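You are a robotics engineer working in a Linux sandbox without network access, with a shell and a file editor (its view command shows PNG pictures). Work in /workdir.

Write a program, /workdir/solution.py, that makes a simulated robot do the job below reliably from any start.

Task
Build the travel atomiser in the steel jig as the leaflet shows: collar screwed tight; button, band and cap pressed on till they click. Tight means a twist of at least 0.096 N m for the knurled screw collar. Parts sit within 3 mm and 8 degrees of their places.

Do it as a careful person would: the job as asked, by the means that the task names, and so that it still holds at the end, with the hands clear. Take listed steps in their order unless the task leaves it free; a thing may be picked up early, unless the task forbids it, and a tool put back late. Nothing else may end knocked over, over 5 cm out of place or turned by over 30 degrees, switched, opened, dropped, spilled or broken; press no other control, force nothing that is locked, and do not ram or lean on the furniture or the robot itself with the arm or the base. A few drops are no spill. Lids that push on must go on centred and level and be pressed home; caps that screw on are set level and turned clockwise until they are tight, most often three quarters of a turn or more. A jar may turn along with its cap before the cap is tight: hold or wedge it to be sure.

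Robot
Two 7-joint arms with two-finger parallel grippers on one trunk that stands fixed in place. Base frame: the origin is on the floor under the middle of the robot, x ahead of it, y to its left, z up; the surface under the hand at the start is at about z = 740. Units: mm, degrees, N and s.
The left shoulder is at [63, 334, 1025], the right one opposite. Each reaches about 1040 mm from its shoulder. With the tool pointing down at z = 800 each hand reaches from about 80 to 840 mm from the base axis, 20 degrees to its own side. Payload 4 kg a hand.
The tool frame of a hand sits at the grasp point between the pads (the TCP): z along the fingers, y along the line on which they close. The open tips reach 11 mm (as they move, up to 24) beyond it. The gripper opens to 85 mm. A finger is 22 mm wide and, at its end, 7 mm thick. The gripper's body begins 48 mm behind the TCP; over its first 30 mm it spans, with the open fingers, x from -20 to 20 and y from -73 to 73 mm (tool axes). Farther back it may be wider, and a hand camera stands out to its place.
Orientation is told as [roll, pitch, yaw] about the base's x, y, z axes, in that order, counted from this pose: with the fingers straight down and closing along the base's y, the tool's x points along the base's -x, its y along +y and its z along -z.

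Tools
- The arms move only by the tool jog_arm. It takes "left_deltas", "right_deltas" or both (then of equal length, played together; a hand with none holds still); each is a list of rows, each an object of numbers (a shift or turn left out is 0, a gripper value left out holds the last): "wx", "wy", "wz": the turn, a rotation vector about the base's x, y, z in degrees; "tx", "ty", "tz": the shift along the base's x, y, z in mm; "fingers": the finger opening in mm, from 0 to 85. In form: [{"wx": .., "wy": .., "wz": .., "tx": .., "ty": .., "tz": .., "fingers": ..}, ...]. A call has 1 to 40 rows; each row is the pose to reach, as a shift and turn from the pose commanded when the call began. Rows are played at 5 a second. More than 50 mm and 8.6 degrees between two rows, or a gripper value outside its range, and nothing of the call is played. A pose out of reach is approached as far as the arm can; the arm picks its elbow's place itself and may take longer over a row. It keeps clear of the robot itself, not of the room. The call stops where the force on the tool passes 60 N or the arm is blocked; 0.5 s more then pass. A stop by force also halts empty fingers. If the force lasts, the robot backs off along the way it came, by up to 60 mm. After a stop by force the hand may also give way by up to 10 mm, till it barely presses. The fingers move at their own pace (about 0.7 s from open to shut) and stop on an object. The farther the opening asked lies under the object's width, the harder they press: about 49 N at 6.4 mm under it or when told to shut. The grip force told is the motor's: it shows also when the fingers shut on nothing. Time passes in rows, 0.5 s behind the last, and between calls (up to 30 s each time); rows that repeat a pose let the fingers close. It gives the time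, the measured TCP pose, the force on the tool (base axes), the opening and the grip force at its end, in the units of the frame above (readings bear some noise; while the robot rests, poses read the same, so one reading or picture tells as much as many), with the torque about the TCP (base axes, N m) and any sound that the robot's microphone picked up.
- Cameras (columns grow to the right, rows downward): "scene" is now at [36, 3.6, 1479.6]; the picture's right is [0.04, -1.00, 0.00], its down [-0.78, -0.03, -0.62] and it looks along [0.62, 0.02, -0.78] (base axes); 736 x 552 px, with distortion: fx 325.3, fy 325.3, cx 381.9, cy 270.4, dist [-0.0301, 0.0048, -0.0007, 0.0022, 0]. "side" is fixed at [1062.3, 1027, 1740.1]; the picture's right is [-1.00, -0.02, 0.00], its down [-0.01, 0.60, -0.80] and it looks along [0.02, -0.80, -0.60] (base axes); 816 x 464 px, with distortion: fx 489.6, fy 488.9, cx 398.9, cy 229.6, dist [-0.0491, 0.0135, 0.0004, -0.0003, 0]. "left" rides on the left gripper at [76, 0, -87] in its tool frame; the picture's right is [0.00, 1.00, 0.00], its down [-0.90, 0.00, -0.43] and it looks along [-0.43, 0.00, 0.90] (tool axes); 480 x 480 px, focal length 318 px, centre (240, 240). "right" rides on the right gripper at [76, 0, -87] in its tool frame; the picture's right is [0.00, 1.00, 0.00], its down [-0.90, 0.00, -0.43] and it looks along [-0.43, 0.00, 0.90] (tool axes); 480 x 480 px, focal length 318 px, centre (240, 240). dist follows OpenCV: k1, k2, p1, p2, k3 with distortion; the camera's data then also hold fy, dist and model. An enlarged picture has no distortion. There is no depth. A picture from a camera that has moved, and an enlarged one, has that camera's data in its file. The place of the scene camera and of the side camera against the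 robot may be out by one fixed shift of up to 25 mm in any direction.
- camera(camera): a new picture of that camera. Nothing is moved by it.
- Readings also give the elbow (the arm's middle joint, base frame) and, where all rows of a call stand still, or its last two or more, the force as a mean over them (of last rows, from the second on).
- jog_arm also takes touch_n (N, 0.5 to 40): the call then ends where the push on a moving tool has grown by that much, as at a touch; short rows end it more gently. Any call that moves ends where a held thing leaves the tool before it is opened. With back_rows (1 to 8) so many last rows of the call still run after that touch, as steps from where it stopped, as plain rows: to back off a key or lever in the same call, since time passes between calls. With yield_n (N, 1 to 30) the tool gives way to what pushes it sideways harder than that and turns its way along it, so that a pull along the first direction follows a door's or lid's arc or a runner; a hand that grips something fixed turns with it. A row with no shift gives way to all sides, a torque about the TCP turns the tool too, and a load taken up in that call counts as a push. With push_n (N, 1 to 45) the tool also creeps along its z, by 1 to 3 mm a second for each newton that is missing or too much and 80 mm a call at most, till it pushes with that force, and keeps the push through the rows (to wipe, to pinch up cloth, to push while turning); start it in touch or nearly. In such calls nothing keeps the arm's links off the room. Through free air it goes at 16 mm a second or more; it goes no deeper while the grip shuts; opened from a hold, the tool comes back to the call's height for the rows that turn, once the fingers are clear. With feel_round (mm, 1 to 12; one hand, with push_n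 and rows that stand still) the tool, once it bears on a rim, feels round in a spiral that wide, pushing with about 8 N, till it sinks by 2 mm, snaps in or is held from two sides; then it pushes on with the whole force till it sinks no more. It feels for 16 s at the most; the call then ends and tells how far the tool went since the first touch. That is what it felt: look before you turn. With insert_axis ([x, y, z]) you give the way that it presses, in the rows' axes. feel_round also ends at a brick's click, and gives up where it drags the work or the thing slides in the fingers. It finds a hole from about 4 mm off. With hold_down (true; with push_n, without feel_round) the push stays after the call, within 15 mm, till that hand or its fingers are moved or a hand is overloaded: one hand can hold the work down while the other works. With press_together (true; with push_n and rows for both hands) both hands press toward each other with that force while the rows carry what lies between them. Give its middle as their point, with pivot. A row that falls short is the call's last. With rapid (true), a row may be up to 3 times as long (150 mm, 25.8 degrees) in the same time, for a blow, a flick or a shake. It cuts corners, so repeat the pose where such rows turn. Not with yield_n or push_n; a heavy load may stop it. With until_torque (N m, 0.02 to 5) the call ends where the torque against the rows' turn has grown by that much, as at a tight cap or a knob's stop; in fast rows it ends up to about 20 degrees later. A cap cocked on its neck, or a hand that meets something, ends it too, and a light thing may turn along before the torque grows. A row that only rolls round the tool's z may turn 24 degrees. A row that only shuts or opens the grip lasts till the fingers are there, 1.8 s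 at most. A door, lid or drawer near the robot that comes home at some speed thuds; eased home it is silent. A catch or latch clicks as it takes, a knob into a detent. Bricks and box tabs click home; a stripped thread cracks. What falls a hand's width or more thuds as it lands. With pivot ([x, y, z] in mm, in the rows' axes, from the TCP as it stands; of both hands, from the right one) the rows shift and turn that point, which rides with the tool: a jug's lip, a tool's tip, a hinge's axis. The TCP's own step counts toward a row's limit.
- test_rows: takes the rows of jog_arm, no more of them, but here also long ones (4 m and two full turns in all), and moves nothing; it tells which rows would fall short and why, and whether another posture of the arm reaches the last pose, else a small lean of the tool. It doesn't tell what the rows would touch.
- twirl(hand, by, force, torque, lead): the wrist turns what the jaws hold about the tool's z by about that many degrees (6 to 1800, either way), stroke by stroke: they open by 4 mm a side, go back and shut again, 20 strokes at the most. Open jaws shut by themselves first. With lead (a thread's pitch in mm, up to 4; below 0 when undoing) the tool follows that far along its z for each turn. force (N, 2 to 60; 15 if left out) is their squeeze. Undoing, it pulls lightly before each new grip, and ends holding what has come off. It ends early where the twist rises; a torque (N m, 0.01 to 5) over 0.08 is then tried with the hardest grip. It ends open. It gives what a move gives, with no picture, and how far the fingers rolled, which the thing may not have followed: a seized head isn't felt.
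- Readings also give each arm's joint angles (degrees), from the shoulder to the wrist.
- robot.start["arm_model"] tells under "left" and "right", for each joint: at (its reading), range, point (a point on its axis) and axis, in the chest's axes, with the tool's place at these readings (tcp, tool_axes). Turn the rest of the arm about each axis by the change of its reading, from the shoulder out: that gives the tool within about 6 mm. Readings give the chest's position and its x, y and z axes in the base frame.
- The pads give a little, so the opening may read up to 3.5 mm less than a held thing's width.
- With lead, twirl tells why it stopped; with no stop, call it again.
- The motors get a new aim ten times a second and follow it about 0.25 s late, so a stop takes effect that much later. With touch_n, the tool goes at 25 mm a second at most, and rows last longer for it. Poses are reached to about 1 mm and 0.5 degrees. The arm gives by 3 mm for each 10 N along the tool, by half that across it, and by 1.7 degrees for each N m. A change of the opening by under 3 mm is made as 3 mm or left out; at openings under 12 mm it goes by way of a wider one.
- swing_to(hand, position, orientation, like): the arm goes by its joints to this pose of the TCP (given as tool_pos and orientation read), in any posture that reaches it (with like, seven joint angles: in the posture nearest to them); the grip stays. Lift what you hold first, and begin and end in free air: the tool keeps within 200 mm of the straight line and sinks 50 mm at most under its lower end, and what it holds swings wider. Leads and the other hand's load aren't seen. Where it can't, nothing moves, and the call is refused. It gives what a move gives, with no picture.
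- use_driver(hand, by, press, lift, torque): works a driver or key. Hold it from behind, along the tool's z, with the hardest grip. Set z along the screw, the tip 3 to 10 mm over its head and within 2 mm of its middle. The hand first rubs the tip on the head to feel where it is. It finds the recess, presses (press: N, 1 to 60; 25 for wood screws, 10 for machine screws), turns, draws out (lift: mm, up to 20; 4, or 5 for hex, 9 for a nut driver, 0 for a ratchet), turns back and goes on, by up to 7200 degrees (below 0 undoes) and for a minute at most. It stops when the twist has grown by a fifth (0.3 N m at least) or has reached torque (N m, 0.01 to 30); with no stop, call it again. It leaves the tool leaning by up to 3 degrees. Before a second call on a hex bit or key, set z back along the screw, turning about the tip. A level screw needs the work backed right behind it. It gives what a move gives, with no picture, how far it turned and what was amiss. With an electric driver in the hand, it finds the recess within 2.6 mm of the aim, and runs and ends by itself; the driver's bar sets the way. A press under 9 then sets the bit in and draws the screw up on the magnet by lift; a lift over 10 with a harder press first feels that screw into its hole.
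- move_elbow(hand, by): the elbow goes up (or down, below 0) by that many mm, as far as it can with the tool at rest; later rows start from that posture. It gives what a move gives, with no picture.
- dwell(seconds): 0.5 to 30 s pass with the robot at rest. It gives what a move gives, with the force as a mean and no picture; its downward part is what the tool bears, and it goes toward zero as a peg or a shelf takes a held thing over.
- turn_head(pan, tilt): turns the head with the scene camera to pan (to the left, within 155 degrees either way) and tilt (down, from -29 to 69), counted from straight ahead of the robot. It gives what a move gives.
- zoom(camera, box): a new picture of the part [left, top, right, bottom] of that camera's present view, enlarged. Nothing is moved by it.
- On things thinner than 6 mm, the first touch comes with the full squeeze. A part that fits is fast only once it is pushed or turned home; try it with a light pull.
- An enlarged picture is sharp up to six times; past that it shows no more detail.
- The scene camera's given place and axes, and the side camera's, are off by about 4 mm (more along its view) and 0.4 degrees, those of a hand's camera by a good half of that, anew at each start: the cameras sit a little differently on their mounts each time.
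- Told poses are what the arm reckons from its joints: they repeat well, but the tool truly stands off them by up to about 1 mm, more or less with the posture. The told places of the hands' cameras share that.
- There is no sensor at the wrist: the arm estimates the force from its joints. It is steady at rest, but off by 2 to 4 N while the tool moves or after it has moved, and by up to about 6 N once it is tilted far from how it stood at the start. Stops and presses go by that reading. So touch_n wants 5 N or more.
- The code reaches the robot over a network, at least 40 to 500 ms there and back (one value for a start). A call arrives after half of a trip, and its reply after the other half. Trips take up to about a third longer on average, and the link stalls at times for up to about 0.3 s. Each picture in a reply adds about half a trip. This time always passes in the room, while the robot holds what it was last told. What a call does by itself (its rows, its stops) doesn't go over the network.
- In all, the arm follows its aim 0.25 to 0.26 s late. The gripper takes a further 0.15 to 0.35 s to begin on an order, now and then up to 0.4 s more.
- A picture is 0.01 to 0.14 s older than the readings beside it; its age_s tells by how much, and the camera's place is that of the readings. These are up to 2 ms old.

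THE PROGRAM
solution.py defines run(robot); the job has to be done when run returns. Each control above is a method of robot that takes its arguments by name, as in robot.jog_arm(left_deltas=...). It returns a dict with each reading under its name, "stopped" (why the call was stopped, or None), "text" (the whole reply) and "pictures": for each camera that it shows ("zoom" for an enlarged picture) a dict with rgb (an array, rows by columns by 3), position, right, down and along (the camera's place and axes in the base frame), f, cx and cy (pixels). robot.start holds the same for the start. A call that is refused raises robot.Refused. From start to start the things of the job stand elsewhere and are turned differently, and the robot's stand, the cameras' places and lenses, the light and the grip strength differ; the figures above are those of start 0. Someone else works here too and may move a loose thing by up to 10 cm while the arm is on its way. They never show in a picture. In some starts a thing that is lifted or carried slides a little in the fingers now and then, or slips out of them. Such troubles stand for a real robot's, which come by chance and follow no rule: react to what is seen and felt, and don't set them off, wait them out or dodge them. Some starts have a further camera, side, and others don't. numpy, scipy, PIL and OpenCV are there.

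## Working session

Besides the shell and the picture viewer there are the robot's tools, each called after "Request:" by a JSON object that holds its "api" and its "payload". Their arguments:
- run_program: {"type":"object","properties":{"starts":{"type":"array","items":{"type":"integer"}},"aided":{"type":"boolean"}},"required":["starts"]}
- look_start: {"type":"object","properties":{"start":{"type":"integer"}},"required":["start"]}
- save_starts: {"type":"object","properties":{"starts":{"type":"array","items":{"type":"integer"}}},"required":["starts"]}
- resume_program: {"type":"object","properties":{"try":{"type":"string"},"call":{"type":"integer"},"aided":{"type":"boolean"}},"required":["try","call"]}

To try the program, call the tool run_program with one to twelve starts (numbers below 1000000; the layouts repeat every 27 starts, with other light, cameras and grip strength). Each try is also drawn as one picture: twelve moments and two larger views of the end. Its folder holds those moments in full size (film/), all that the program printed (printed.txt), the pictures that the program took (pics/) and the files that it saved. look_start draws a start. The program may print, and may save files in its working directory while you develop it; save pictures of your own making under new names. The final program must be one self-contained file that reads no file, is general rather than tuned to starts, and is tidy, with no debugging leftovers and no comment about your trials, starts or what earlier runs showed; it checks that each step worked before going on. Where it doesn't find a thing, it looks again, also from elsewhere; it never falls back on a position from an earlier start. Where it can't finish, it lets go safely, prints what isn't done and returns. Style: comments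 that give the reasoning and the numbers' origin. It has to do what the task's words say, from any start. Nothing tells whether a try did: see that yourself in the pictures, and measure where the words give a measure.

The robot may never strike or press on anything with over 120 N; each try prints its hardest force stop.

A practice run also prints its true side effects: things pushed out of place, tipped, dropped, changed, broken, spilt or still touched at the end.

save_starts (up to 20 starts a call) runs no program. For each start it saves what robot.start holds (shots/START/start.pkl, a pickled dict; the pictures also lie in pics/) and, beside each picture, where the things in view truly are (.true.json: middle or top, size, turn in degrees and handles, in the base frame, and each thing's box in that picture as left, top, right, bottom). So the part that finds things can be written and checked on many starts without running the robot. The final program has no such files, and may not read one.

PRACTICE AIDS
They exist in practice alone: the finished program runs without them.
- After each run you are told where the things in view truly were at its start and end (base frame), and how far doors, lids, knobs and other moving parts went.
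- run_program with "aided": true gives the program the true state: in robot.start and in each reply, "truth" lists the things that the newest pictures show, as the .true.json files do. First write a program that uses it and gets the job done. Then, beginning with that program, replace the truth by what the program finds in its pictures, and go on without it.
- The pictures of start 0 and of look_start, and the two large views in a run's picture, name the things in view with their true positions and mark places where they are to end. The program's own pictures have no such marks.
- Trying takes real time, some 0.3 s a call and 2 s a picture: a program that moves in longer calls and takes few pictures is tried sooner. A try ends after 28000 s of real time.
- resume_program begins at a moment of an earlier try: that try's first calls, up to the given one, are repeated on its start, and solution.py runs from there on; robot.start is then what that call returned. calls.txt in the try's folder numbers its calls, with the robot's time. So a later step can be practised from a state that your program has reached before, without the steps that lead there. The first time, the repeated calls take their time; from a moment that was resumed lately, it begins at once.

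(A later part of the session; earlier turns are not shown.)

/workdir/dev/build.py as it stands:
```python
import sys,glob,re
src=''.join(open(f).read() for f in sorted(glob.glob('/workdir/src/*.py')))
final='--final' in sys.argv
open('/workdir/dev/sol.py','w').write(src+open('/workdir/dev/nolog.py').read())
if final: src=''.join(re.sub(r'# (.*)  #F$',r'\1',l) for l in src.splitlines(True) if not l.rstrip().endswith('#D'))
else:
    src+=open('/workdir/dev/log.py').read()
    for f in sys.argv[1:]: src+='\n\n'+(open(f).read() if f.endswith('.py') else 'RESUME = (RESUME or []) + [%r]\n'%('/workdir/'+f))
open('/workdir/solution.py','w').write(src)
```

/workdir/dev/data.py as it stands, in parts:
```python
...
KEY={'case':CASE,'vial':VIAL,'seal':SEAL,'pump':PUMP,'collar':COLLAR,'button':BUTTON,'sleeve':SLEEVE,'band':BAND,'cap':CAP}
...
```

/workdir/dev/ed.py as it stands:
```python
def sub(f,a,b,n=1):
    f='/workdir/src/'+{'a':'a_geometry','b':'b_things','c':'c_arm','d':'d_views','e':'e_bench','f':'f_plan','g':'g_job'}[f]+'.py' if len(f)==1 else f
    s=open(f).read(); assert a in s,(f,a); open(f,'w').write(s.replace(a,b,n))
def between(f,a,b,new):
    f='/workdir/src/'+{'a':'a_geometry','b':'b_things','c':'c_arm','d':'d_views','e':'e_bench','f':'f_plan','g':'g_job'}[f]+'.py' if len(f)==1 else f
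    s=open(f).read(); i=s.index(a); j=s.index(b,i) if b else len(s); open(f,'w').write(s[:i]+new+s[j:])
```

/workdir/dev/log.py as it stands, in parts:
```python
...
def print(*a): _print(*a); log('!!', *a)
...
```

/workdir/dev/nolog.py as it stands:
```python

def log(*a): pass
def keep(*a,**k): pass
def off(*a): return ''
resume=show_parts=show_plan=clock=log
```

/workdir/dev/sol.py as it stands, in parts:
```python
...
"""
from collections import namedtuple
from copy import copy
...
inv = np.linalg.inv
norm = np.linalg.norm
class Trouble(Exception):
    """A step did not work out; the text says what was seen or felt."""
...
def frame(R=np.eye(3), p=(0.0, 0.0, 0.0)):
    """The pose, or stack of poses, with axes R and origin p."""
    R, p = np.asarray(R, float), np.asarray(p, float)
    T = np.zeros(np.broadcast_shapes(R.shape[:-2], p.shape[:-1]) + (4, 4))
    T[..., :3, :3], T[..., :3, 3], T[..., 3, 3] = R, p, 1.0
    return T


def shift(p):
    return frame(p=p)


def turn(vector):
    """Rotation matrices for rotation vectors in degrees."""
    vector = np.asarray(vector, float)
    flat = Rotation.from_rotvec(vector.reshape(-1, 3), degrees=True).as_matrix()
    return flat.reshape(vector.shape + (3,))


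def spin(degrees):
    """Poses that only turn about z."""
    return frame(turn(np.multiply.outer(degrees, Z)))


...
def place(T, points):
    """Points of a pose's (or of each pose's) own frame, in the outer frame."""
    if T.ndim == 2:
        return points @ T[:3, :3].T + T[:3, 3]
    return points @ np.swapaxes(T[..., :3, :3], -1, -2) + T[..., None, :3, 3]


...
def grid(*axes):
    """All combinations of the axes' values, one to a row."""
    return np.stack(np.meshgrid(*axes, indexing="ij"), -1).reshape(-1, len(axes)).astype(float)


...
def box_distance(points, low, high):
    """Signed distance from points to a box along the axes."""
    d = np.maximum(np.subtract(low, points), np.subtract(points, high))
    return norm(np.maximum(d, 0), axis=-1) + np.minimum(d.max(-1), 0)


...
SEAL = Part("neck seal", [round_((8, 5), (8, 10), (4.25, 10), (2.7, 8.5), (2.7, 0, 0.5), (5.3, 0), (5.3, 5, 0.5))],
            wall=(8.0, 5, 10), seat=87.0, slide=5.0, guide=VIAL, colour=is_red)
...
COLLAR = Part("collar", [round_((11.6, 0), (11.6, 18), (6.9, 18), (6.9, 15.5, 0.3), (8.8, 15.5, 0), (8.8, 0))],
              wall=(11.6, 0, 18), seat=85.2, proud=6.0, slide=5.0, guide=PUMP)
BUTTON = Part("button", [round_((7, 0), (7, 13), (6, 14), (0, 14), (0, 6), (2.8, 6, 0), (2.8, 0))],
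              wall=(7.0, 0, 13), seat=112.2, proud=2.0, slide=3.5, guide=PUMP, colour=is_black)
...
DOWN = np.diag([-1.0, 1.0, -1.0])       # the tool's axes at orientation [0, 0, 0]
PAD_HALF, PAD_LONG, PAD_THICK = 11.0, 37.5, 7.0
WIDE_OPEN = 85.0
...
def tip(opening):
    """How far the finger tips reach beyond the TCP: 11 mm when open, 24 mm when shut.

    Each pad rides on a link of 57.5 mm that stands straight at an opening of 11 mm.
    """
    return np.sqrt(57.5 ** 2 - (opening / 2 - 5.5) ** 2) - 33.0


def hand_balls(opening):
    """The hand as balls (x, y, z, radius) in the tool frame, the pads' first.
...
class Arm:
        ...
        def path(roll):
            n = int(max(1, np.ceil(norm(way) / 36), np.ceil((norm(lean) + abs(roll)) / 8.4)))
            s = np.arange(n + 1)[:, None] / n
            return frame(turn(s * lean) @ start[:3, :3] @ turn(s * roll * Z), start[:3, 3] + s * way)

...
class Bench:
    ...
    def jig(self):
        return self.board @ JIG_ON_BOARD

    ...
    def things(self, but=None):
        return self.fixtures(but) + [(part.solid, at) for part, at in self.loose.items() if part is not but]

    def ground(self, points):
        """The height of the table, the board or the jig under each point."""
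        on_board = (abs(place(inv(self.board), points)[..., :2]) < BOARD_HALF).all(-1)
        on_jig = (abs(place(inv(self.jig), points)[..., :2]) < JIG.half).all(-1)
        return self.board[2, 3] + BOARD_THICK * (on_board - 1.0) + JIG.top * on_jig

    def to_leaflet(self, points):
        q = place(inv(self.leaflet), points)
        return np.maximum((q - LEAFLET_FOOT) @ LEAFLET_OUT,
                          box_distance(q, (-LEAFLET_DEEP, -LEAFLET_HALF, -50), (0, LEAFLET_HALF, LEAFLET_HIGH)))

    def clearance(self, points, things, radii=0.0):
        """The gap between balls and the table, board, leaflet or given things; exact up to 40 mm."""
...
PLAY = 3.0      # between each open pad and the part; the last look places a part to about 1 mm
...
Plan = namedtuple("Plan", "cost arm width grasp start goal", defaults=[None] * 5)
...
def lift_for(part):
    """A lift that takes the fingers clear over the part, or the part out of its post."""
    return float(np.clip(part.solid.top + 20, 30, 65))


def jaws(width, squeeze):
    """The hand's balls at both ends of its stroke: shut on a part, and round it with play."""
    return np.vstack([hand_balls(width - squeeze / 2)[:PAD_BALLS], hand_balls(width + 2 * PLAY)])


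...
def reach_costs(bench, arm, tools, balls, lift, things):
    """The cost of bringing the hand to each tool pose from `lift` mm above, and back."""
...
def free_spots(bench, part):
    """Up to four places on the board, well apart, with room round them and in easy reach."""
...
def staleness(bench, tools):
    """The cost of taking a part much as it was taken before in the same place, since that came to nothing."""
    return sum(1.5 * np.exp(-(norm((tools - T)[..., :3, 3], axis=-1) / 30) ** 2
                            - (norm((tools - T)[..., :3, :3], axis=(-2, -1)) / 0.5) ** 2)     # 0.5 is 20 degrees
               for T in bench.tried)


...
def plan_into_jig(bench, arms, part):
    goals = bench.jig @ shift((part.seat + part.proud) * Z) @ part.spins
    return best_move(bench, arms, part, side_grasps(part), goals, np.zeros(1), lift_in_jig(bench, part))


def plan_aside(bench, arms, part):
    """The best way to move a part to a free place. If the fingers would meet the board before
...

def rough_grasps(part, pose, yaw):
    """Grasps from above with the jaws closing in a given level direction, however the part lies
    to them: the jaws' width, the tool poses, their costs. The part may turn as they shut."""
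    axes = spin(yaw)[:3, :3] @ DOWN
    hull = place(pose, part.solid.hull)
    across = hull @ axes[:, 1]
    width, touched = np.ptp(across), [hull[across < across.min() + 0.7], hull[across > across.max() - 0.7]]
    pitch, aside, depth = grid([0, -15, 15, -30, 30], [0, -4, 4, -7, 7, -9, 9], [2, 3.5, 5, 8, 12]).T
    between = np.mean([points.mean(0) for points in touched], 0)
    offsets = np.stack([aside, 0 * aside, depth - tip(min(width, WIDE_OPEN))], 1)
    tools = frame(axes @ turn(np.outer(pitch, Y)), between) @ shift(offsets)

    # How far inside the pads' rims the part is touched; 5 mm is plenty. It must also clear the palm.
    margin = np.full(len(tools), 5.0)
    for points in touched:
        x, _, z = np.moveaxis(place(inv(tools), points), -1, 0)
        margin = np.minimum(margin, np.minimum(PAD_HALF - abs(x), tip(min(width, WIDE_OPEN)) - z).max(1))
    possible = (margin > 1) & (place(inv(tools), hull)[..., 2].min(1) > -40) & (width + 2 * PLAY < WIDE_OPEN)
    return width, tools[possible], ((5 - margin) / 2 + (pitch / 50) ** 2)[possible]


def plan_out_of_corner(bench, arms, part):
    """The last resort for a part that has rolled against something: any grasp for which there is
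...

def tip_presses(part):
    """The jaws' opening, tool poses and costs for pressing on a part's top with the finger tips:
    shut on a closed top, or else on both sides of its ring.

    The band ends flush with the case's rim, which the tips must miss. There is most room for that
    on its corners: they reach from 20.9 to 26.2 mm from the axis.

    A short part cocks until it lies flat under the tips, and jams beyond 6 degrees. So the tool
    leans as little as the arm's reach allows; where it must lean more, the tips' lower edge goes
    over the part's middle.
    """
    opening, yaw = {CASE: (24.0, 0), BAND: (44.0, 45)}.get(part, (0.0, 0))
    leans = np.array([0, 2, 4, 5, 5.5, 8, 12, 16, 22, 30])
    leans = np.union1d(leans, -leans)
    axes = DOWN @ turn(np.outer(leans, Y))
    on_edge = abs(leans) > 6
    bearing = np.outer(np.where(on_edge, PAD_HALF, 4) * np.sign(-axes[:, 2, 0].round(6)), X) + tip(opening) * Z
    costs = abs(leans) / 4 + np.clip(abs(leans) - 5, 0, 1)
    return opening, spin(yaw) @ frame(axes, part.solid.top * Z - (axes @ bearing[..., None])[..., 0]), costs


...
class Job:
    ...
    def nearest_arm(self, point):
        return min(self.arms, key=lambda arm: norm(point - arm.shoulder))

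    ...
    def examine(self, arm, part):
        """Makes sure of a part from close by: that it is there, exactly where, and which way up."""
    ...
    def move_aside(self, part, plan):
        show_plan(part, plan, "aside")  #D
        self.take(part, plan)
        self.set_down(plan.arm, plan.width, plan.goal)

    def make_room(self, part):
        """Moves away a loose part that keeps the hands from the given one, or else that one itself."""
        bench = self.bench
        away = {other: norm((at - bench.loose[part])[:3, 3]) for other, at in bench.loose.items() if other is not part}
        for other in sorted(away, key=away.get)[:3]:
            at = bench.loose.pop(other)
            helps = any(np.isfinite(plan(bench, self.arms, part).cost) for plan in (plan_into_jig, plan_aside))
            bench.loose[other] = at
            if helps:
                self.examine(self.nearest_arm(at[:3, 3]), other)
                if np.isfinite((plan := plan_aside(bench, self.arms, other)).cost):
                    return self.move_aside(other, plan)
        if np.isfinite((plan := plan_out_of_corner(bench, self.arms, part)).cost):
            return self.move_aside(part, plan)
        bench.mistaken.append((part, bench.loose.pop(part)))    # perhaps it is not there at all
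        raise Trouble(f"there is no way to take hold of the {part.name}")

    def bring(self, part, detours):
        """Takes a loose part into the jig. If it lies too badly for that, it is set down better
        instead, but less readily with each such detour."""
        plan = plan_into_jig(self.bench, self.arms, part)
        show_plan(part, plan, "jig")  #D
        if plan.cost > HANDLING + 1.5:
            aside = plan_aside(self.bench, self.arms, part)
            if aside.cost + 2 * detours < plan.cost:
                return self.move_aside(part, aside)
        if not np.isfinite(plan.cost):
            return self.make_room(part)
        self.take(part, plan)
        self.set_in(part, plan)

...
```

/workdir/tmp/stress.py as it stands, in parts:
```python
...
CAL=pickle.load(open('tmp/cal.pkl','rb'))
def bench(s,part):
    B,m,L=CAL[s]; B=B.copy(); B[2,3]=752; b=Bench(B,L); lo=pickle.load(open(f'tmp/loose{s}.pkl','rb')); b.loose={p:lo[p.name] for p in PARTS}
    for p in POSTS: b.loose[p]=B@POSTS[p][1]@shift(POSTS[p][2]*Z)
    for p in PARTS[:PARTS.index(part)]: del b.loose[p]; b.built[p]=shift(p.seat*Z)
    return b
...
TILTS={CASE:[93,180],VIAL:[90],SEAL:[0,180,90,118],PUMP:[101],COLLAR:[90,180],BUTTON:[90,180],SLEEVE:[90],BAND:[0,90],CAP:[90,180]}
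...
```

```bash
cd /workdir && export OMP_NUM_THREADS=1 OPENBLAS_NUM_THREADS=1 && cat > tmp/t21.py <<'E'
import sys; sys.path.insert(0,'/workdir/tmp')
from stress import *
import collections
TILTS[SEAL]=[57,57,57,0,180,90]
def cornered(b,part,tilt,rng,where):
    for _ in range(300):
        yaw=rng.uniform(0,360); a=rng.uniform(0,360); d=spin(a)[:3,0]
        if where=='edge': c=place(b.board,np.array([rng.uniform(-90,90),rng.uniform(-200,200),0])); far=np.arange(330,0,-1.)
        elif where=='jig': c=b.jig[:3,3]; far=np.arange(100,0,-1.)
        elif where=='stack': c=b.jig[:3,3]; far=np.arange(40,0,-1.)
        elif where=='leaflet': c=place(b.leaflet,np.array([-50,rng.uniform(-190,190),0])); d=b.leaflet[:3,0]; far=np.arange(110,0,-1.)
        z={'edge':740,'jig':752,'stack':775.2,'leaflet':740}[where]
        T=spin(yaw)@frame(turn(tilt*Y)); mid=place(T,part.solid.middle); T=shift([-mid[0],-mid[1],z-place(T,part.solid.hull)[:,2].min()])@T
        Ts=shift((c+far[:,None]*d)*[1,1,0])@T
        h=place(shift(0.3*Z)@Ts,part.sketch.hull)
        gap=b.clearance(h,b.things(but=part)).min(1)
        hit=np.flatnonzero(gap<0.05)
        free=np.flatnonzero(gap>=0.05)
        if len(free)==0: continue
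        hit=hit[hit>free[0]]
        if len(hit)==0: continue
        T=Ts[hit[0]-1]; m=place(T,part.solid.middle)
        if abs(b.ground(m[None])[0]-z)>1: continue
        if where=='edge' and box_distance(place(inv(b.board),m)*[1,1,0],(-110,-220,-1),(110,220,1))>part.solid.radius+2: continue
        if where=='leaflet' and b.to_leaflet(m[None])[0]>part.solid.radius+2: continue
        return T
if __name__=='__main__':
  rng=np.random.default_rng(int(sys.argv[1]))
  for n in sys.argv[3:]:
    part=KEY[n]
    for where in ('edge','jig','stack','leaflet'):
        if where=='stack' and part not in (SEAL,BUTTON,COLLAR): continue
        out=[];t=time.time()
        for k in range(int(sys.argv[2])):
            s=int(rng.choice(list(CAL))); b=bench(s,part); tilt=rng.choice(TILTS[part]); T=cornered(b,part,tilt,rng,where)
            if T is None: continue
            b.loose[part]=T
            p=plan_out_of_corner(b,arms,part)
            if np.isfinite(p.cost): out.append('%.0f'%p.cost); continue
            d=plan_into_jig(b,arms,part)
            if np.isfinite(d.cost): out.append('J'); continue
            d=plan_aside(b,arms,part)
            if np.isfinite(d.cost): out.append('A'); continue
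            keepo=dict(b.loose); b.loose={part:T}; alone=np.isfinite(plan_out_of_corner(b,arms,part).cost)
            out.append('%s(t%d y%.0f L%d %s)'%('crowd' if alone else 'STUCK',tilt,np.degrees(np.arctan2(T[1,2],T[0,2])),s,place(inv(b.board),place(T,part.solid.middle))[:2].round()))
        print(n,where,' '.join(out),'%.0fs'%(time.time()-t),flush=True)
E
(timeout 560 python tmp/t21.py 1 10 seal collar > tmp/o1.txt 2>&1 &) ; timeout 560 python tmp/t21.py 2 10 button pump > tmp/o2.txt 2>&1; sleep 5; cat tmp/o1.txt tmp/o2.txt
```

```text
seal edge 0 0 A 0 STUCK(t180 y101 L0 [-119.  204.]) A 0 2 0 0 37s
seal jig 1 1 crowd(t90 y101 L7 [42. 52.]) 2 0 2 STUCK(t180 y-29 L8 [ 2. 53.]) 1 STUCK(t180 y76 L12 [ 60. -53.]) 1 60s
seal stack 1 STUCK(t57 y143 L15 [57.  1.]) STUCK(t57 y152 L11 [54. 18.]) 1 0 1 J 2 1 1 76s
button edge 0 1 2 0 1 1 0 1 crowd(t180 y122 L1 [-117. -169.]) 0 19s
button jig 1 crowd(t180 y147 L1 [49. 53.]) 1 2 3 STUCK(t180 y-179 L11 [ 83. -22.]) 0 1 STUCK(t180 y-160 L1 [82. 14.]) STUCK(t90 y-26 L15 [ 42. -55.]) 50s
button stack STUCK(t90 y107 L0 [55.  1.]) STUCK(t180 y40 L11 [54.  9.]) 1 0 2 1 STUCK(t180 y103 L2 [ 54. -16.]) 1 1 1 58s
button leaflet 1 0 0 1 1 1 1 0 0 0 12s
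pump edge 2 STUCK(t101 y55 L12 [-134.  -22.]) J 1 2 crowd(t101 y88 L12 [-119. -105.]) 0 0 STUCK(t101 y55 L18 [134. 143.]) 1 12s
pump jig STUCK(t101 y83 L11 [82. 23.]) 0 0 STUCK(t101 y88 L0 [-24.  -9.]) crowd(t101 y-123 L24 [-34.  29.]) crowd(t101 y127 L7 [-10. -52.]) 2 0 3 crowd(t101 y100 L1 [-24.  30.]) 22s
pump leaflet 2 2 2 1 2 STUCK(t101 y126 L0 [-143. -154.]) crowd(t101 y93 L2 [-160. -105.]) STUCK(t101 y-38 L8 [-141.   79.]) 0 1 12s
```

```bash
cd /workdir && export OMP_NUM_THREADS=1 OPENBLAS_NUM_THREADS=1 && cat runs/0[34]*/log.txt | grep -o "the [a-z ]* slipped" | sort | uniq -c; ls -d runs/0[34]* | wc -l; python - <<'E'
import sys; sys.path.insert(0,'dev')
from ed import *
between('f','def rough_grasps(','def tip_presses(part):','''def rough_grasps(part, pose):
    """Grasps from above of any stretch of a part, with the jaws closing in any level direction,
    however the part lies to them. For each width of the jaws: the tool poses and their costs."""
    middle, found = place(pose, part.solid.middle), defaultdict(list)
    pitch, depth = grid([0, -15, 15, -30, 30, -45, 45, -60, 60], [1.5, 2.5, 3.5, 5, 8]).T
    for yaw, aside in grid(np.arange(0, 360, 10), np.arange(-1, 1.01, 0.1) * (part.solid.radius + 2)):
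        level = frame(turn(yaw * Z) @ DOWN, middle) @ shift(aside * X)
        points = place(inv(level) @ pose, part.solid.points)
        points = points[abs(points[:, 0]) < PAD_HALF + 1]
        if len(points) == 0 or (width := np.ceil(np.ptp(points[:, 1]))) + 2 * PLAY > WIDE_OPEN:
            continue
        low, high = points[:, 1].min(), points[:, 1].max()
        touched = points[points[:, 1] < low + 0.7], points[points[:, 1] > high - 0.7]
        top = max(side[:, 2].min() for side in touched)
        tools = frame(turn(np.outer(pitch, Y)), (0, (low + high) / 2, top)) @ shift(np.outer(depth - tip(width), Z))
        # How far inside both pads' rims the part is touched; 5 mm is plenty. Where it is touched
        # at places that do not face each other, it turns as the jaws shut.
        under = [place(inv(tools), side) for side in touched]
        margin = np.min([np.minimum(PAD_HALF - abs(p[..., 0]), tip(width) - p[..., 2]).max(1) for p in under], 0)
        askew = abs(touched[0][:, 0].mean() - touched[1][:, 0].mean()) / width
        costs = np.maximum(5 - margin, 0) / 2 + 4 * askew + (pitch / 50) ** 2 + (aside / 30) ** 2
        found[width].append((level @ tools[margin > 1], costs[margin > 1]))
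    return {width: tuple(map(np.concatenate, zip(*groups))) for width, groups in found.items()}


def plan_out_of_corner(bench, arms, part):
    """The last resort for a part that has rolled against something: any grasp for which there is
    room, to bring it to a free place in the attitude that it has, and let it fall the last 2 mm."""
    start, things, lift = bench.loose[part], bench.things(but=part), lift_for(part)
    foot = np.r_[place(start, part.solid.middle)[:2], place(start, part.solid.hull)[:, 2].min() - 2]
    moves = (shift(free_spots(bench, part)) @ spin(np.arange(0, 360, 45)) @ shift(-foot)).reshape(-1, 4, 4)
    best = Plan(np.inf)
    for (width, (tools, costs)), arm in product(rough_grasps(part, start).items(), arms if len(moves) else ()):
        tools, costs = tools[costs < best.cost], costs[costs < best.cost]
        balls = jaws(width, 2 * part.squeeze)       # they may shut all the way
        costs = costs + staleness(bench, tools) + reach_costs(bench, arm, tools, balls, lift, things)
        for i in np.argsort(costs)[:min((costs < best.cost).sum(), 20)]:
            total = costs[i] + reach_costs(bench, arm, moves @ tools[i], balls, lift, things)
            total += reach_costs(bench, arm, tools[i, None], hand_balls(width + 2 * PLAY), lift, [(part.solid, start)])
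            if total.min() < best.cost:
                best = Plan(total.min(), arm, width, inv(start) @ tools[i], start, moves[total.argmin()] @ start)
    return best


''')
sub('a','from collections import namedtuple','from collections import defaultdict, namedtuple')
between('g','    def make_room(self, part):','    def bring(self','''    def make_room(self, part):
        """Gets a part out of a corner, or moves away another that keeps the hands from it."""
        bench = self.bench
        if np.isfinite((plan := plan_out_of_corner(bench, self.arms, part)).cost):
            return self.move_aside(part, plan)
        away = {other: norm((at - bench.loose[part])[:3, 3]) for other, at in bench.loose.items() if other is not part}
        for other in sorted(away, key=away.get)[:3]:
            at = bench.loose.pop(other)
            helps = any(np.isfinite(plan(bench, self.arms, part).cost) for plan in (plan_into_jig, plan_out_of_corner))
            bench.loose[other] = at
            if helps:
                self.examine(self.nearest_arm(at[:3, 3]), other)
                if np.isfinite((plan := plan_aside(bench, self.arms, other)).cost):
                    return self.move_aside(other, plan)
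        bench.mistaken.append((part, bench.loose.pop(part)))    # perhaps it is not there at all
        raise Trouble(f"there is no way to take hold of the {part.name}")

''')
E
python dev/build.py; (timeout 560 python tmp/t21.py 1 10 seal > tmp/o1.txt 2>&1 &) ; timeout 560 python tmp/t21.py 2 10 button pump > tmp/o2.txt 2>&1; sleep 5; cat tmp/o1.txt tmp/o2.txt
```

```text
      3 the band slipped
      3 the cap slipped
      2 the case slipped
      3 the collar slipped
      7 the neck seal slipped
      1 the pump slipped
      5 the sleeve slipped
      1 the vial slipped
79
seal edge 1 1 2 1 crowd(t180 y101 L0 [-119.  204.]) 2 1 2 1 1 40s
seal jig 1 2 crowd(t90 y101 L7 [42. 52.]) 3 1 3 3 1 STUCK(t180 y76 L12 [ 60. -53.]) 2 76s
seal leaflet 1 STUCK(t180 y131 L12 [-161.  -21.]) 2 0 STUCK(t180 y-87 L1 [-165.  200.]) STUCK(t180 y-180 L24 [-169.   31.]) 1 STUCK(t57 y-83 L24 [-170.  -98.]) 0 crowd(t57 y-96 L15 [-149.  -88.]) 86s
collar edge 0 0 0 0 0 0 0 0 0 1 18s
collar jig 4 0 0 0 0 0 0 0 crowd(t90 y29 L1 [43. 60.]) 0 36s
collar stack 0 STUCK(t90 y33 L15 [59. -7.]) 1 1 0 0 0 0 0 0 39s
collar leaflet 1 0 1 0 1 0 0 0 0 0 14s
button edge 1 1 3 1 1 1 1 1 crowd(t180 y122 L1 [-117. -169.]) 1 38s
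button jig 0 crowd(t180 y147 L1 [49. 53.]) 1 1 2 6 1 1 2 3 43s
button stack 3 STUCK(t180 y40 L11 [54.  9.]) 1 0 2 2 4 1 1 1 51s
button leaflet 1 0 0 1 1 1 1 0 1 0 16s
/workdir/dev/sol.py:1514: RuntimeWarning: invalid value encountered in scalar divide
  askew = abs(touched[0][:, 0].mean() - touched[1][:, 0].mean()) / width
pump edge 3 4 3 2 3 3 1 0 3 2 10s
pump jig 3 1 1 4 2 2 2 1 3 2 11s
pump leaflet 3 3 2 1 3 4 4 3 1 2 10s
```

```bash
cd /workdir && wc -l src/* && cat src/f_plan.py
```

```text
   277 src/a_geometry.py
    97 src/b_things.py
   249 src/c_arm.py
   302 src/d_views.py
   335 src/e_bench.py
   404 src/f_plan.py
   565 src/g_job.py
  2229 total


# ---------------------------------------------------------------------------------------------
# Planning: grasps, viewpoints and the ways between them. Costs have no unit; 1 is a nuisance.
# ---------------------------------------------------------------------------------------------

PLAY = 3.0      # between each open pad and the part; the last look places a part to about 1 mm
STROKE = 105    # degrees; a tool that leans to reach the collar cannot go much farther round it
HANDLING = 2.5  # the cost of setting a part down on the way and taking it up again
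HOPELESS = 15.0     # that of a pose from which no way on is known
PITCHES = np.array([0, 4, 8, 12, 16, 22, 30, 40, 50, 60, 70, 80, 90, 120, 135])

# A grasp is the tool's pose in the part's frame; the start and the goal are the part's poses.
Plan = namedtuple("Plan", "cost arm width grasp start goal", defaults=[None] * 5)


def under_pads(part, grasps):
    """Points of the part's wall, and which of them the pads cover. A round wall touches on a line."""
    across = np.arange(1 - part.width / 2, part.width / 2, 2) if part.solid.square else [0]
    wall = grid(across, [0], np.arange(part.wall[0] + 0.25, part.wall[1], 0.5))
    x, _, z = np.moveaxis(place(inv(grasps), wall), -1, 0)
    return wall, (abs(x) < PAD_HALF - 0.5) & (z < tip(part.width) - 0.3) & (z > tip(part.width) - PAD_LONG + 3)


def pitch_of(grasps):
    return np.degrees(np.arctan2(grasps[..., 0, 2], -grasps[..., 2, 2])).round()


def hold_costs(part, grasps):
    """The cost of how each grasp holds the part; infinite where it cannot."""
    # How much of the wall the pads cover, 16 mm of its length being plenty.
    wall, covered = under_pads(part, grasps)
    cover = np.minimum(covered.sum(1) / (2 * min(np.ptp(part.wall), 16) * (10 if part.solid.square else 1)), 1)
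    lever = norm(covered @ wall / np.maximum(covered.sum(1), 1)[:, None] - part.solid.middle, axis=1)

    # The pads must stay 1.5 mm from a step in the wall, and the rest of the hand off the part.
    balls = hand_balls(part.width)
    gap = np.min([part.solid.distance(place(grasps, balls[:, :3]) + dz * Z) for dz in (-1.5, 1.5)], 0) - balls[:, 3]

    # Seen from straight over its top, a part shows little of how it is tilted in the fingers.
    end_on = angle(place(grasps, HAND_CAMERA[None, :3, 3])[:, 0] - part.solid.middle, Z) < 15
    cost = 4 * (1 - cover) ** 2 + (lever / 60) ** 2 + 0.4 * end_on
    cost += 3 * np.maximum(3.5 - covered.sum(1) / 2, 0)     # soft rubber pops out of a grip under 3.5 mm deep
    return np.where((gap.min(1) > -0.3) & (cover > 0.33), cost, np.inf)


@cache
def side_grasps(part):
    """The grasps of a part by its wall, the cheapest first: the jaws' width, the grasps, their costs.

    The jaws close across the part's axis. The fingers come from its top or pitch away from
    there, so that a part that lies can be stood up; beyond 90 degrees they can only turn it over.
    """
    low, high = part.wall
    heights = np.linspace(low + 1, high - 1, int(np.clip((high - low) / 2, 7, 12)))
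    heights = np.union1d(heights, [max(high - 4.5, low + 1)])
    aside, pitch, height, depth = grid([0, -3.5, 3.5, -7, 7, -9, 9], np.union1d(PITCHES, -PITCHES), heights,
                                       [0.8, 3, 6, 10, 15, 21]).T
    axes = DOWN @ turn(np.outer(pitch, Y))
    offsets = np.stack([aside, 0 * aside, depth - tip(part.width)], 1)
    poses = frame(axes, np.outer(height, Z) + (axes @ offsets[..., None])[..., 0])
    cell = min((high - low) / 14 + 0.15, 2)
    _, distinct = np.unique(np.c_[pitch, np.round(poses[:, :3, 3] / cell)], axis=0, return_index=True)
    poses, pitch, aside = poses[distinct], pitch[distinct], aside[distinct]
    cost = (pitch / 50) ** 2 + (aside / 7) ** 2 + in_batches(partial(hold_costs, part), poses)
    order = np.argsort(cost)[:np.isfinite(cost).sum()]
    return part.width, poses[order], cost[order]


def best_of_each_pitch(grasps, costs, count):
    """The indices of the cheapest possible grasps at each pitch."""
    order = np.argsort(costs)[:np.isfinite(costs).sum()]
    return [i for pitch in np.union1d(PITCHES, -PITCHES) for i in order[pitch_of(grasps[order]) == pitch][:count]]


def end_grasps(part):
    """Grasps of a part by its two ends, which can only serve to lay it down elsewhere."""
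    length = part.solid.top
    roll, flip, depth = grid(np.arange(0, 90, 15) if part.solid.square else [0], [-90, 90], [0.7, 1.3]).T
    axes = turn(np.outer(roll, Z)) @ turn(np.outer(flip, X))
    poses = frame(axes, part.solid.middle - (tip(length) - depth * part.solid.half)[:, None] * axes[:, :, 2])
    return length, poses, np.full(len(poses), 4.0)


def lift_for(part):
    """A lift that takes the fingers clear over the part, or the part out of its post."""
    return float(np.clip(part.solid.top + 20, 30, 65))


def jaws(width, squeeze):
    """The hand's balls at both ends of its stroke: shut on a part, and round it with play."""
    return np.vstack([hand_balls(width - squeeze / 2)[:PAD_BALLS], hand_balls(width + 2 * PLAY)])


def loaded_hand(arm):
    """The balls of the hand as it is now, with what it holds."""
    if not arm.part:
        return hand_balls(arm.width)
    hull = place(arm.part_pose, arm.part.sketch.hull)
    return np.vstack([hand_balls(arm.width), np.c_[hull, np.zeros(len(hull))]])


def gaps(bench, arm, tools, balls, things, forearms=None):
    """The least gap round the hand and forearm at each tool pose.

    Balls far behind the finger tips must keep up to 10 mm more, as they swing wider.
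    """
    forearms = arm.posture(tools)[1] if forearms is None else forearms
    wrists = tools[:, :3, 3] - WRIST * tools[:, :3, 2]
    links = wrists[:, None] - forearms[:, None] * np.c_[[60, 120, 180, 240, 300]]
    radii = np.r_[balls[:, 3] + np.clip(-balls[:, 2] / 15, 0, 10), [60, 60, 60, 65, 70]]
    return bench.clearance(np.concatenate([place(tools, balls[:, :3]), links], 1), things, radii).min(1)


def way_out(tools):
    """The direction, nearest to straight up, in which the open pads slide off what they hold."""
    closing = tools[..., :3, 1]
    return unit(Z - closing * closing[..., 2:])


def reach_costs(bench, arm, tools, balls, lift, things):
    """The cost of bringing the hand to each tool pose from `lift` mm above, and back."""
    out = way_out(tools)
    cost = np.maximum(arm.strain(tools), arm.strain(shift(lift * out) @ tools))
    cost[(tools[..., 2, 2] > 0.1) | (out[..., 2] < 0.7)] = np.inf
    for height, wanted in ((0, 7), (lift, 15), (0.15 * lift, 7), (0.35 * lift, 7), (0.65 * lift, 7)):
        open_ = np.isfinite(cost)
        if open_.any():
            raised = shift(height * out[open_]) @ tools[open_]
            gap = in_batches(partial(gaps, bench, arm, balls=balls, things=things), raised)
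            cost[open_] += np.where(gap > 0.6, 0.5 * np.maximum(1 - gap / wanted, 0) ** 2, np.inf)
    return cost


def headroom(bench, part):
    """How far over its resting place in the jig a part clears what is built, by 8 mm."""
    return bench.stack_top + 8 - part.seat - part.proud


def lift_in_jig(bench, part):
    return max(headroom(bench, part) + 10, lift_for(part))


def free_spots(bench, part):
    """Up to four places on the board, well apart, with room round them and in easy reach."""
    room = place(bench.board, grid(np.arange(-75, 76, 15), np.arange(-180, 181, 20), [0]))
    gap = np.min([norm((room - place(at, solid.middle))[:, :2], axis=1) - solid.radius
                  for solid, at in bench.things(but=part)], 0) - part.solid.radius
    worth = np.minimum(gap, 45) - 0.1 * abs(room[:, 0] - 640) - 0.03 * abs(room[:, 1])
    spots = []
    for i in np.argsort(-worth):
        if gap[i] > 5 and len(spots) < 4 and all(norm(room[i] - spot) > 70 for spot in spots):
            spots.append(room[i])
    return np.reshape(spots, (-1, 1, 3))


def prospects(bench, arms, part, lying, standing):
    """For each lying pose of a part, the cost of going on from there: into the jig, or onto its foot."""
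    width, grasps, costs = side_grasps(part)
    balls, things = jaws(width, part.squeeze), bench.things(but=part)
    depth = -np.sign(-pitch_of(grasps))[:, None] * place(grasps, balls[:, :3])[..., 0] + balls[:, 3]
    off_ground = (depth.max(1) < part.solid.half - 1) & (abs(pitch_of(grasps)) <= 90)
    grasps, costs = grasps[off_ground], costs[off_ground]
    seats = bench.jig @ shift((part.seat + part.proud) * Z) @ spin([0, 90, 180, 270])
    best = np.full(len(lying), HOPELESS)
    for arm in arms:
        onward = reach_costs(bench, arm, seats @ grasps[:, None], balls, lift_in_jig(bench, part), things).min(1)
        if len(standing):
            stood = reach_costs(bench, arm, standing @ grasps[:, None], balls, lift_for(part), things).min(1)
            onward = np.minimum(onward, stood + HANDLING + 1)
        for i in best_of_each_pitch(grasps, costs + onward, 3):
            tools = lying[:, None] @ spin([0, 180]) @ grasps[i]
            taking = reach_costs(bench, arm, tools, balls, lift_for(part), things).min(1)
            best = np.minimum(best, costs[i] + taking + onward[i])
    return best


def set_down_poses(bench, arms, part):
    """Poses on the board for the part, standing or lying, and the cost of going on from each."""
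    spots, level = shift(free_spots(bench, part)), attitudes(part, True)
    standing = spots @ spin(np.arange(0, 360 * (part is not PUMP), 30))
    lying = (spots @ level[level[:, 2, 2] == 0][::3]).reshape(-1, 4, 4)
    costs = np.repeat(prospects(bench, arms, part, lying, standing[:2, ::3].reshape(-1, 4, 4)), 4)
    lying = (lying[:, None] @ spin([0, 90, 180, 270])).reshape(-1, 4, 4)
    standing = standing.reshape(-1, 4, 4)
    return np.vstack([standing, lying]), HANDLING + np.r_[np.ones(len(standing)), costs]


def staleness(bench, tools):
    """The cost of taking a part much as it was taken before in the same place, since that came to nothing."""
    return sum(1.5 * np.exp(-(norm((tools - T)[..., :3, 3], axis=-1) / 30) ** 2
                            - (norm((tools - T)[..., :3, :3], axis=(-2, -1)) / 0.5) ** 2)     # 0.5 is 20 degrees
               for T in bench.tried)


def best_move(bench, arms, part, kind, goals, extra, lift):
    """The cheapest way to bring a part to one of the goals, by a grasp of the given kind."""
    width, grasps, costs = kind
    starts, things, balls = bench.loose[part] @ part.twins, bench.things(but=part), jaws(width, part.squeeze)
    best = Plan(np.inf)
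    for batch, arm in product(np.array_split(np.arange(len(costs)), len(costs) // 50 + 1), arms):
        if costs[batch[0]] + extra.min() < best.cost:
            tools = starts @ grasps[batch, None]
            taking = reach_costs(bench, arm, tools, balls, lift_for(part), things)
            taking += costs[batch, None] + staleness(bench, tools)
            for i in np.argsort(taking.min(1))[:max(1200 // len(goals), 3)]:
                if taking[i].min() + extra.min() < best.cost:
                    grasp = grasps[batch[i]]
                    total = taking[i].min() + extra + reach_costs(bench, arm, goals @ grasp, balls, lift, things)
                    if total.min() < best.cost:
                        best = Plan(total.min(), arm, width, grasp, starts[taking[i].argmin()], goals[total.argmin()])
    return best


def plan_into_jig(bench, arms, part):
    goals = bench.jig @ shift((part.seat + part.proud) * Z) @ part.spins
    return best_move(bench, arms, part, side_grasps(part), goals, np.zeros(1), lift_in_jig(bench, part))


def plan_aside(bench, arms, part):
    """The best way to move a part to a free place. If the fingers would meet the board before
    the part does, as when a small one is turned over, it is let fall the last few mm."""
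    goals, extra = set_down_poses(bench, arms, part)
    kinds = [side_grasps(part)]
    if part.solid.top + 2 * PLAY < WIDE_OPEN and part is not PUMP:
        kinds.append(end_grasps(part))
    for fall in (0, 5, 10) if len(goals) else ():
        plans = [best_move(bench, arms, part, kind, shift(fall * Z) @ goals, extra, lift_for(part)) for kind in kinds]
        best = min(plans, key=lambda plan: plan.cost)
        if np.isfinite(best.cost):
            return best
    return Plan(np.inf)


def rough_grasps(part, pose):
    """Grasps from above of any stretch of a part, with the jaws closing in any level direction,
    however the part lies to them. For each width of the jaws: the tool poses and their costs."""
    middle, found = place(pose, part.solid.middle), defaultdict(list)
    pitch, depth = grid([0, -15, 15, -30, 30, -45, 45, -60, 60], [1.5, 2.5, 3.5, 5, 8]).T
    for yaw, aside in grid(np.arange(0, 360, 10), np.arange(-1, 1.01, 0.1) * (part.solid.radius + 2)):
        level = frame(turn(yaw * Z) @ DOWN, middle) @ shift(aside * X)
        points = place(inv(level) @ pose, part.solid.points)
        points = points[abs(points[:, 0]) < PAD_HALF + 1]
        if len(points) == 0 or (width := np.ceil(np.ptp(points[:, 1]))) + 2 * PLAY > WIDE_OPEN:
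            continue
        low, high = points[:, 1].min(), points[:, 1].max()
        touched = points[points[:, 1] < low + 0.7], points[points[:, 1] > high - 0.7]
        top = max(side[:, 2].min() for side in touched)
        tools = frame(turn(np.outer(pitch, Y)), (0, (low + high) / 2, top)) @ shift(np.outer(depth - tip(width), Z))
        # How far inside both pads' rims the part is touched; 5 mm is plenty. Where it is touched
        # at places that do not face each other, it turns as the jaws shut.
        under = [place(inv(tools), side) for side in touched]
        margin = np.min([np.minimum(PAD_HALF - abs(p[..., 0]), tip(width) - p[..., 2]).max(1) for p in under], 0)
        askew = abs(touched[0][:, 0].mean() - touched[1][:, 0].mean()) / width
        costs = np.maximum(5 - margin, 0) / 2 + 4 * askew + (pitch / 50) ** 2 + (aside / 30) ** 2
        found[width].append((level @ tools[margin > 1], costs[margin > 1]))
    return {width: tuple(map(np.concatenate, zip(*groups))) for width, groups in found.items()}


def plan_out_of_corner(bench, arms, part):
    """The last resort for a part that has rolled against something: any grasp for which there is
    room, to bring it to a free place in the attitude that it has, and let it fall the last 2 mm."""
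    start, things, lift = bench.loose[part], bench.things(but=part), lift_for(part)
    foot = np.r_[place(start, part.solid.middle)[:2], place(start, part.solid.hull)[:, 2].min() - 2]
    moves = (shift(free_spots(bench, part)) @ spin(np.arange(0, 360, 45)) @ shift(-foot)).reshape(-1, 4, 4)
    best = Plan(np.inf)
    for (width, (tools, costs)), arm in product(rough_grasps(part, start).items(), arms if len(moves) else ()):
        tools, costs = tools[costs < best.cost], costs[costs < best.cost]
        balls = jaws(width, 2 * part.squeeze)       # they may shut all the way
        costs = costs + staleness(bench, tools) + reach_costs(bench, arm, tools, balls, lift, things)
        for i in np.argsort(costs)[:min((costs < best.cost).sum(), 20)]:
            total = costs[i] + reach_costs(bench, arm, moves @ tools[i], balls, lift, things)
            total += reach_costs(bench, arm, tools[i, None], hand_balls(width + 2 * PLAY), lift, [(part.solid, start)])
            if total.min() < best.cost:
                best = Plan(total.min(), arm, width, inv(start) @ tools[i], start, moves[total.argmin()] @ start)
    return best


def tip_presses(part):
    """The jaws' opening, tool poses and costs for pressing on a part's top with the finger tips:
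    shut on a closed top, or else on both sides of its ring.

    The band ends flush with the case's rim, which the tips must miss. There is most room for that
    on its corners: they reach from 20.9 to 26.2 mm from the axis.

    A short part cocks until it lies flat under the tips, and jams beyond 6 degrees. So the tool
    leans as little as the arm's reach allows; where it must lean more, the tips' lower edge goes
    over the part's middle.
    """
    opening, yaw = {CASE: (24.0, 0), BAND: (44.0, 45)}.get(part, (0.0, 0))
    leans = np.array([0, 2, 4, 5, 5.5, 8, 12, 16, 22, 30])
    leans = np.union1d(leans, -leans)
    axes = DOWN @ turn(np.outer(leans, Y))
    on_edge = abs(leans) > 6
    bearing = np.outer(np.where(on_edge, PAD_HALF, 4) * np.sign(-axes[:, 2, 0].round(6)), X) + tip(opening) * Z
    costs = abs(leans) / 4 + np.clip(abs(leans) - 5, 0, 1)
    return opening, spin(yaw) @ frame(axes, part.solid.top * Z - (axes @ bearing[..., None])[..., 0]), costs


def press_lift(bench, part, by_wall):
    """How far over its pressing pose the hand has its tips 12 mm clear of what is built."""
    return bench.stack_top + 12 - bench.built[part][2, 3] - (part.wall[0] if by_wall else part.solid.top)


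def plan_press(bench, arms, part, by_wall):
    """The best way to press a part down, with the finger tips or holding it by its wall."""
    opening, grasps, costs = tip_presses(part)
    if by_wall:
        width, grasps, costs = side_grasps(part)
        few = best_of_each_pitch(grasps, costs, 4)
        opening, grasps, costs = width + 2 * PLAY, grasps[few], costs[few]
    grasps = spin(np.arange(0, 360, 90 if part.solid.square and opening else 15))[:, None] @ grasps
    tools = bench.jig @ shift((bench.built[part][2, 3] + (-2 if by_wall else 2)) * Z) @ grasps
    lift, plans = press_lift(bench, part, by_wall), []
    for arm in arms:
        cost = costs + reach_costs(bench, arm, tools, hand_balls(opening), lift, bench.things(but=part))
        best = np.unravel_index(cost.argmin(), cost.shape)
        plans.append(Plan(cost[best], arm, opening, grasps[best]))
    return min(plans, key=lambda plan: plan.cost)


def plan_stroke(bench, arms):
    """The best grasp of the collar from which the hand can turn it clockwise by a whole stroke."""
    width, grasps, costs = side_grasps(COLLAR)
    over_foot = place(grasps, hand_balls(width)[:PAD_BALLS, :3])[..., 2].min(1) > 1
    few = best_of_each_pitch(grasps, np.where(over_foot, costs, np.inf), 4)
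    grasps, costs, plans = grasps[few], costs[few], []
    at = bench.jig @ shift(COLLAR.seat * Z)
    for arm in arms:
        each = np.max([reach_costs(bench, arm, shift(up * Z) @ at @ COLLAR.spins @ grasps[:, None], jaws(width, 0),
                                   lift_for(COLLAR), bench.things(but=COLLAR)) for up in (0, COLLAR.proud)], 0)
        cost = np.max([np.roll(each, k, 1) for k in range(STROKE // 15 + 1)], 0) + costs[:, None]
        grasp, start = np.unravel_index(cost.argmin(), cost.shape)
        plans.append(Plan(cost[grasp, start], arm, width, grasps[grasp], COLLAR.spins[start]))
    return min(plans, key=lambda plan: plan.cost)


def sight(tool, opening, points, things):
    """The share of the points that the hand's camera would see from this tool pose."""
    camera = tool @ HAND_CAMERA
    rays = place(inv(camera), points)
    seen = (abs(rays[:, :2]) < 0.9 * HAND_SIZE / 2 / HAND_F * rays[:, 2:]).all(1)
    balls = hand_balls(opening)
    balls = balls[balls[:, 2] > -70]
    passing = norm(np.cross(unit(rays)[:, None], place(inv(HAND_CAMERA), balls[:, :3])), axis=-1)
    seen &= (passing > balls[:, 3] + 3).all(1)
    for solid, at in things:
        seen &= ~solid.hides(place(inv(at), points), place(inv(at), camera[:3, 3]))
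    return seen.mean()


def viewpoint(bench, arm, points, toward, distance, but=None):
    """A tool pose, if there is one, from which the camera sees the points well, and nearly from `toward`."""
    target = points.mean(0)
    sides = Wires.SIDES[(Wires.SIDES[:, 2] > 0.5) & (angle(Wires.SIDES, toward) < 40)]
    sides, azimuths = np.repeat(sides, 12, 0), np.tile(np.arange(0, 360, 30), len(sides))
    tools = looking(target + distance * sides, target, azimuths)
    turning = abs(arm.posture(tools)[3] - arm.posture(arm.aim)[3]) + angle(tools[:, :3, 2], arm.aim[:3, 2])
    cost = arm.strain(tools) + (angle(sides, toward) / 12) ** 2 + turning / 200 + (angle(tools[:, :3, 2], -Z) / 45) ** 2
    cost[gaps(bench, arm, tools, hand_balls(WIDE_OPEN), bench.things()) < 20] = np.inf
    best = np.argsort(cost)[:min(np.isfinite(cost).sum(), 40)]
    if len(best):
        return tools[min(best, key=lambda i: cost[i] - 10 * sight(tools[i], WIDE_OPEN, points, bench.things(but)))]


def lookout(bench, arm, tool):
    """A tool pose near the given one from which the camera sees past the held part to its guide."""
    guide, at = bench.guide_of(arm.part)
    rim = place(at, guide.hull[guide.hull[:, 2] > guide.top - 12])
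    aside = np.vstack([np.zeros(3)] + [far * spin(np.arange(0, 360, 30))[:, :3, 0] for far in (25, 40, 55)])
    tools = shift(aside) @ tool
    cost = 0.1 * arm.strain(tools) + norm(aside, axis=1) / 200
    cost[gaps(bench, arm, tools, loaded_hand(arm), bench.things(but=arm.part)) < 5] = np.inf
    cost -= [sight(T, arm.width, rim, [(arm.part.solid, T @ arm.part_pose)]) for T in tools]
    return tools[cost.argmin()]


def routes(bench, arm, goal):
    """Clear ways to a tool pose, the best first: straight, or up, across and down. The way across
    is level if it can be; a wrist that is bent far cannot rise much before the tool has turned."""
    balls, things = loaded_hand(arm), bench.things(but=arm.part)
    ends = np.array([arm.aim, goal])
    tightest = min(gaps(bench, arm, ends, balls, things).min() - 2, 15)
    limit = max(REACH - 8, *norm(arm.posture(ends)[0], axis=1))
    heights = bench.board[2, 3] + np.array([0, 130, 170, 210, 250, 300, 350, 410])

    for choices in (np.c_[heights, heights], permutations(heights[1:], 2)):
        found = []
        for pair in choices:
            up, over = (shift(max(height - T[2, 3], 0) * Z) @ T for height, T in zip(pair, ends))
            # The arm lags by a row and would cut the corners, were they not repeated.
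            rising = line(arm.aim, up, 150) + [up] if up[2, 3] > arm.aim[2, 3] else []
            sinking = [over] + line(over, goal, 150) if over[2, 3] > goal[2, 3] else []
            path = arm.within_reach(rising + arm.across(up, over) + sinking, limit)
            fine = np.array([T for a, b in zip([arm.aim] + path, path) for T in line(a, b, 60)])
            gap = gaps(bench, arm, fine, balls, things)
            steps = norm(np.diff([T[:3, 3] for T in [arm.aim] + path], axis=0), axis=1)
            if gap.min() > tightest and steps.max() < 49 and np.isfinite(arm.strain(fine[3:])).all():
                found.append((len(path) + (np.maximum(30 - gap, 0) / 10).sum(), path))
        for _, path in sorted(found, key=lambda route: route[0])[:5]:
            if gaps(bench, arm, np.array(path), balls, things, arm.forearms(path)).min() > min(tightest, 3):
                yield path
            else: log("      elbow would hit")  #D
        log("      no level route")  #D
```

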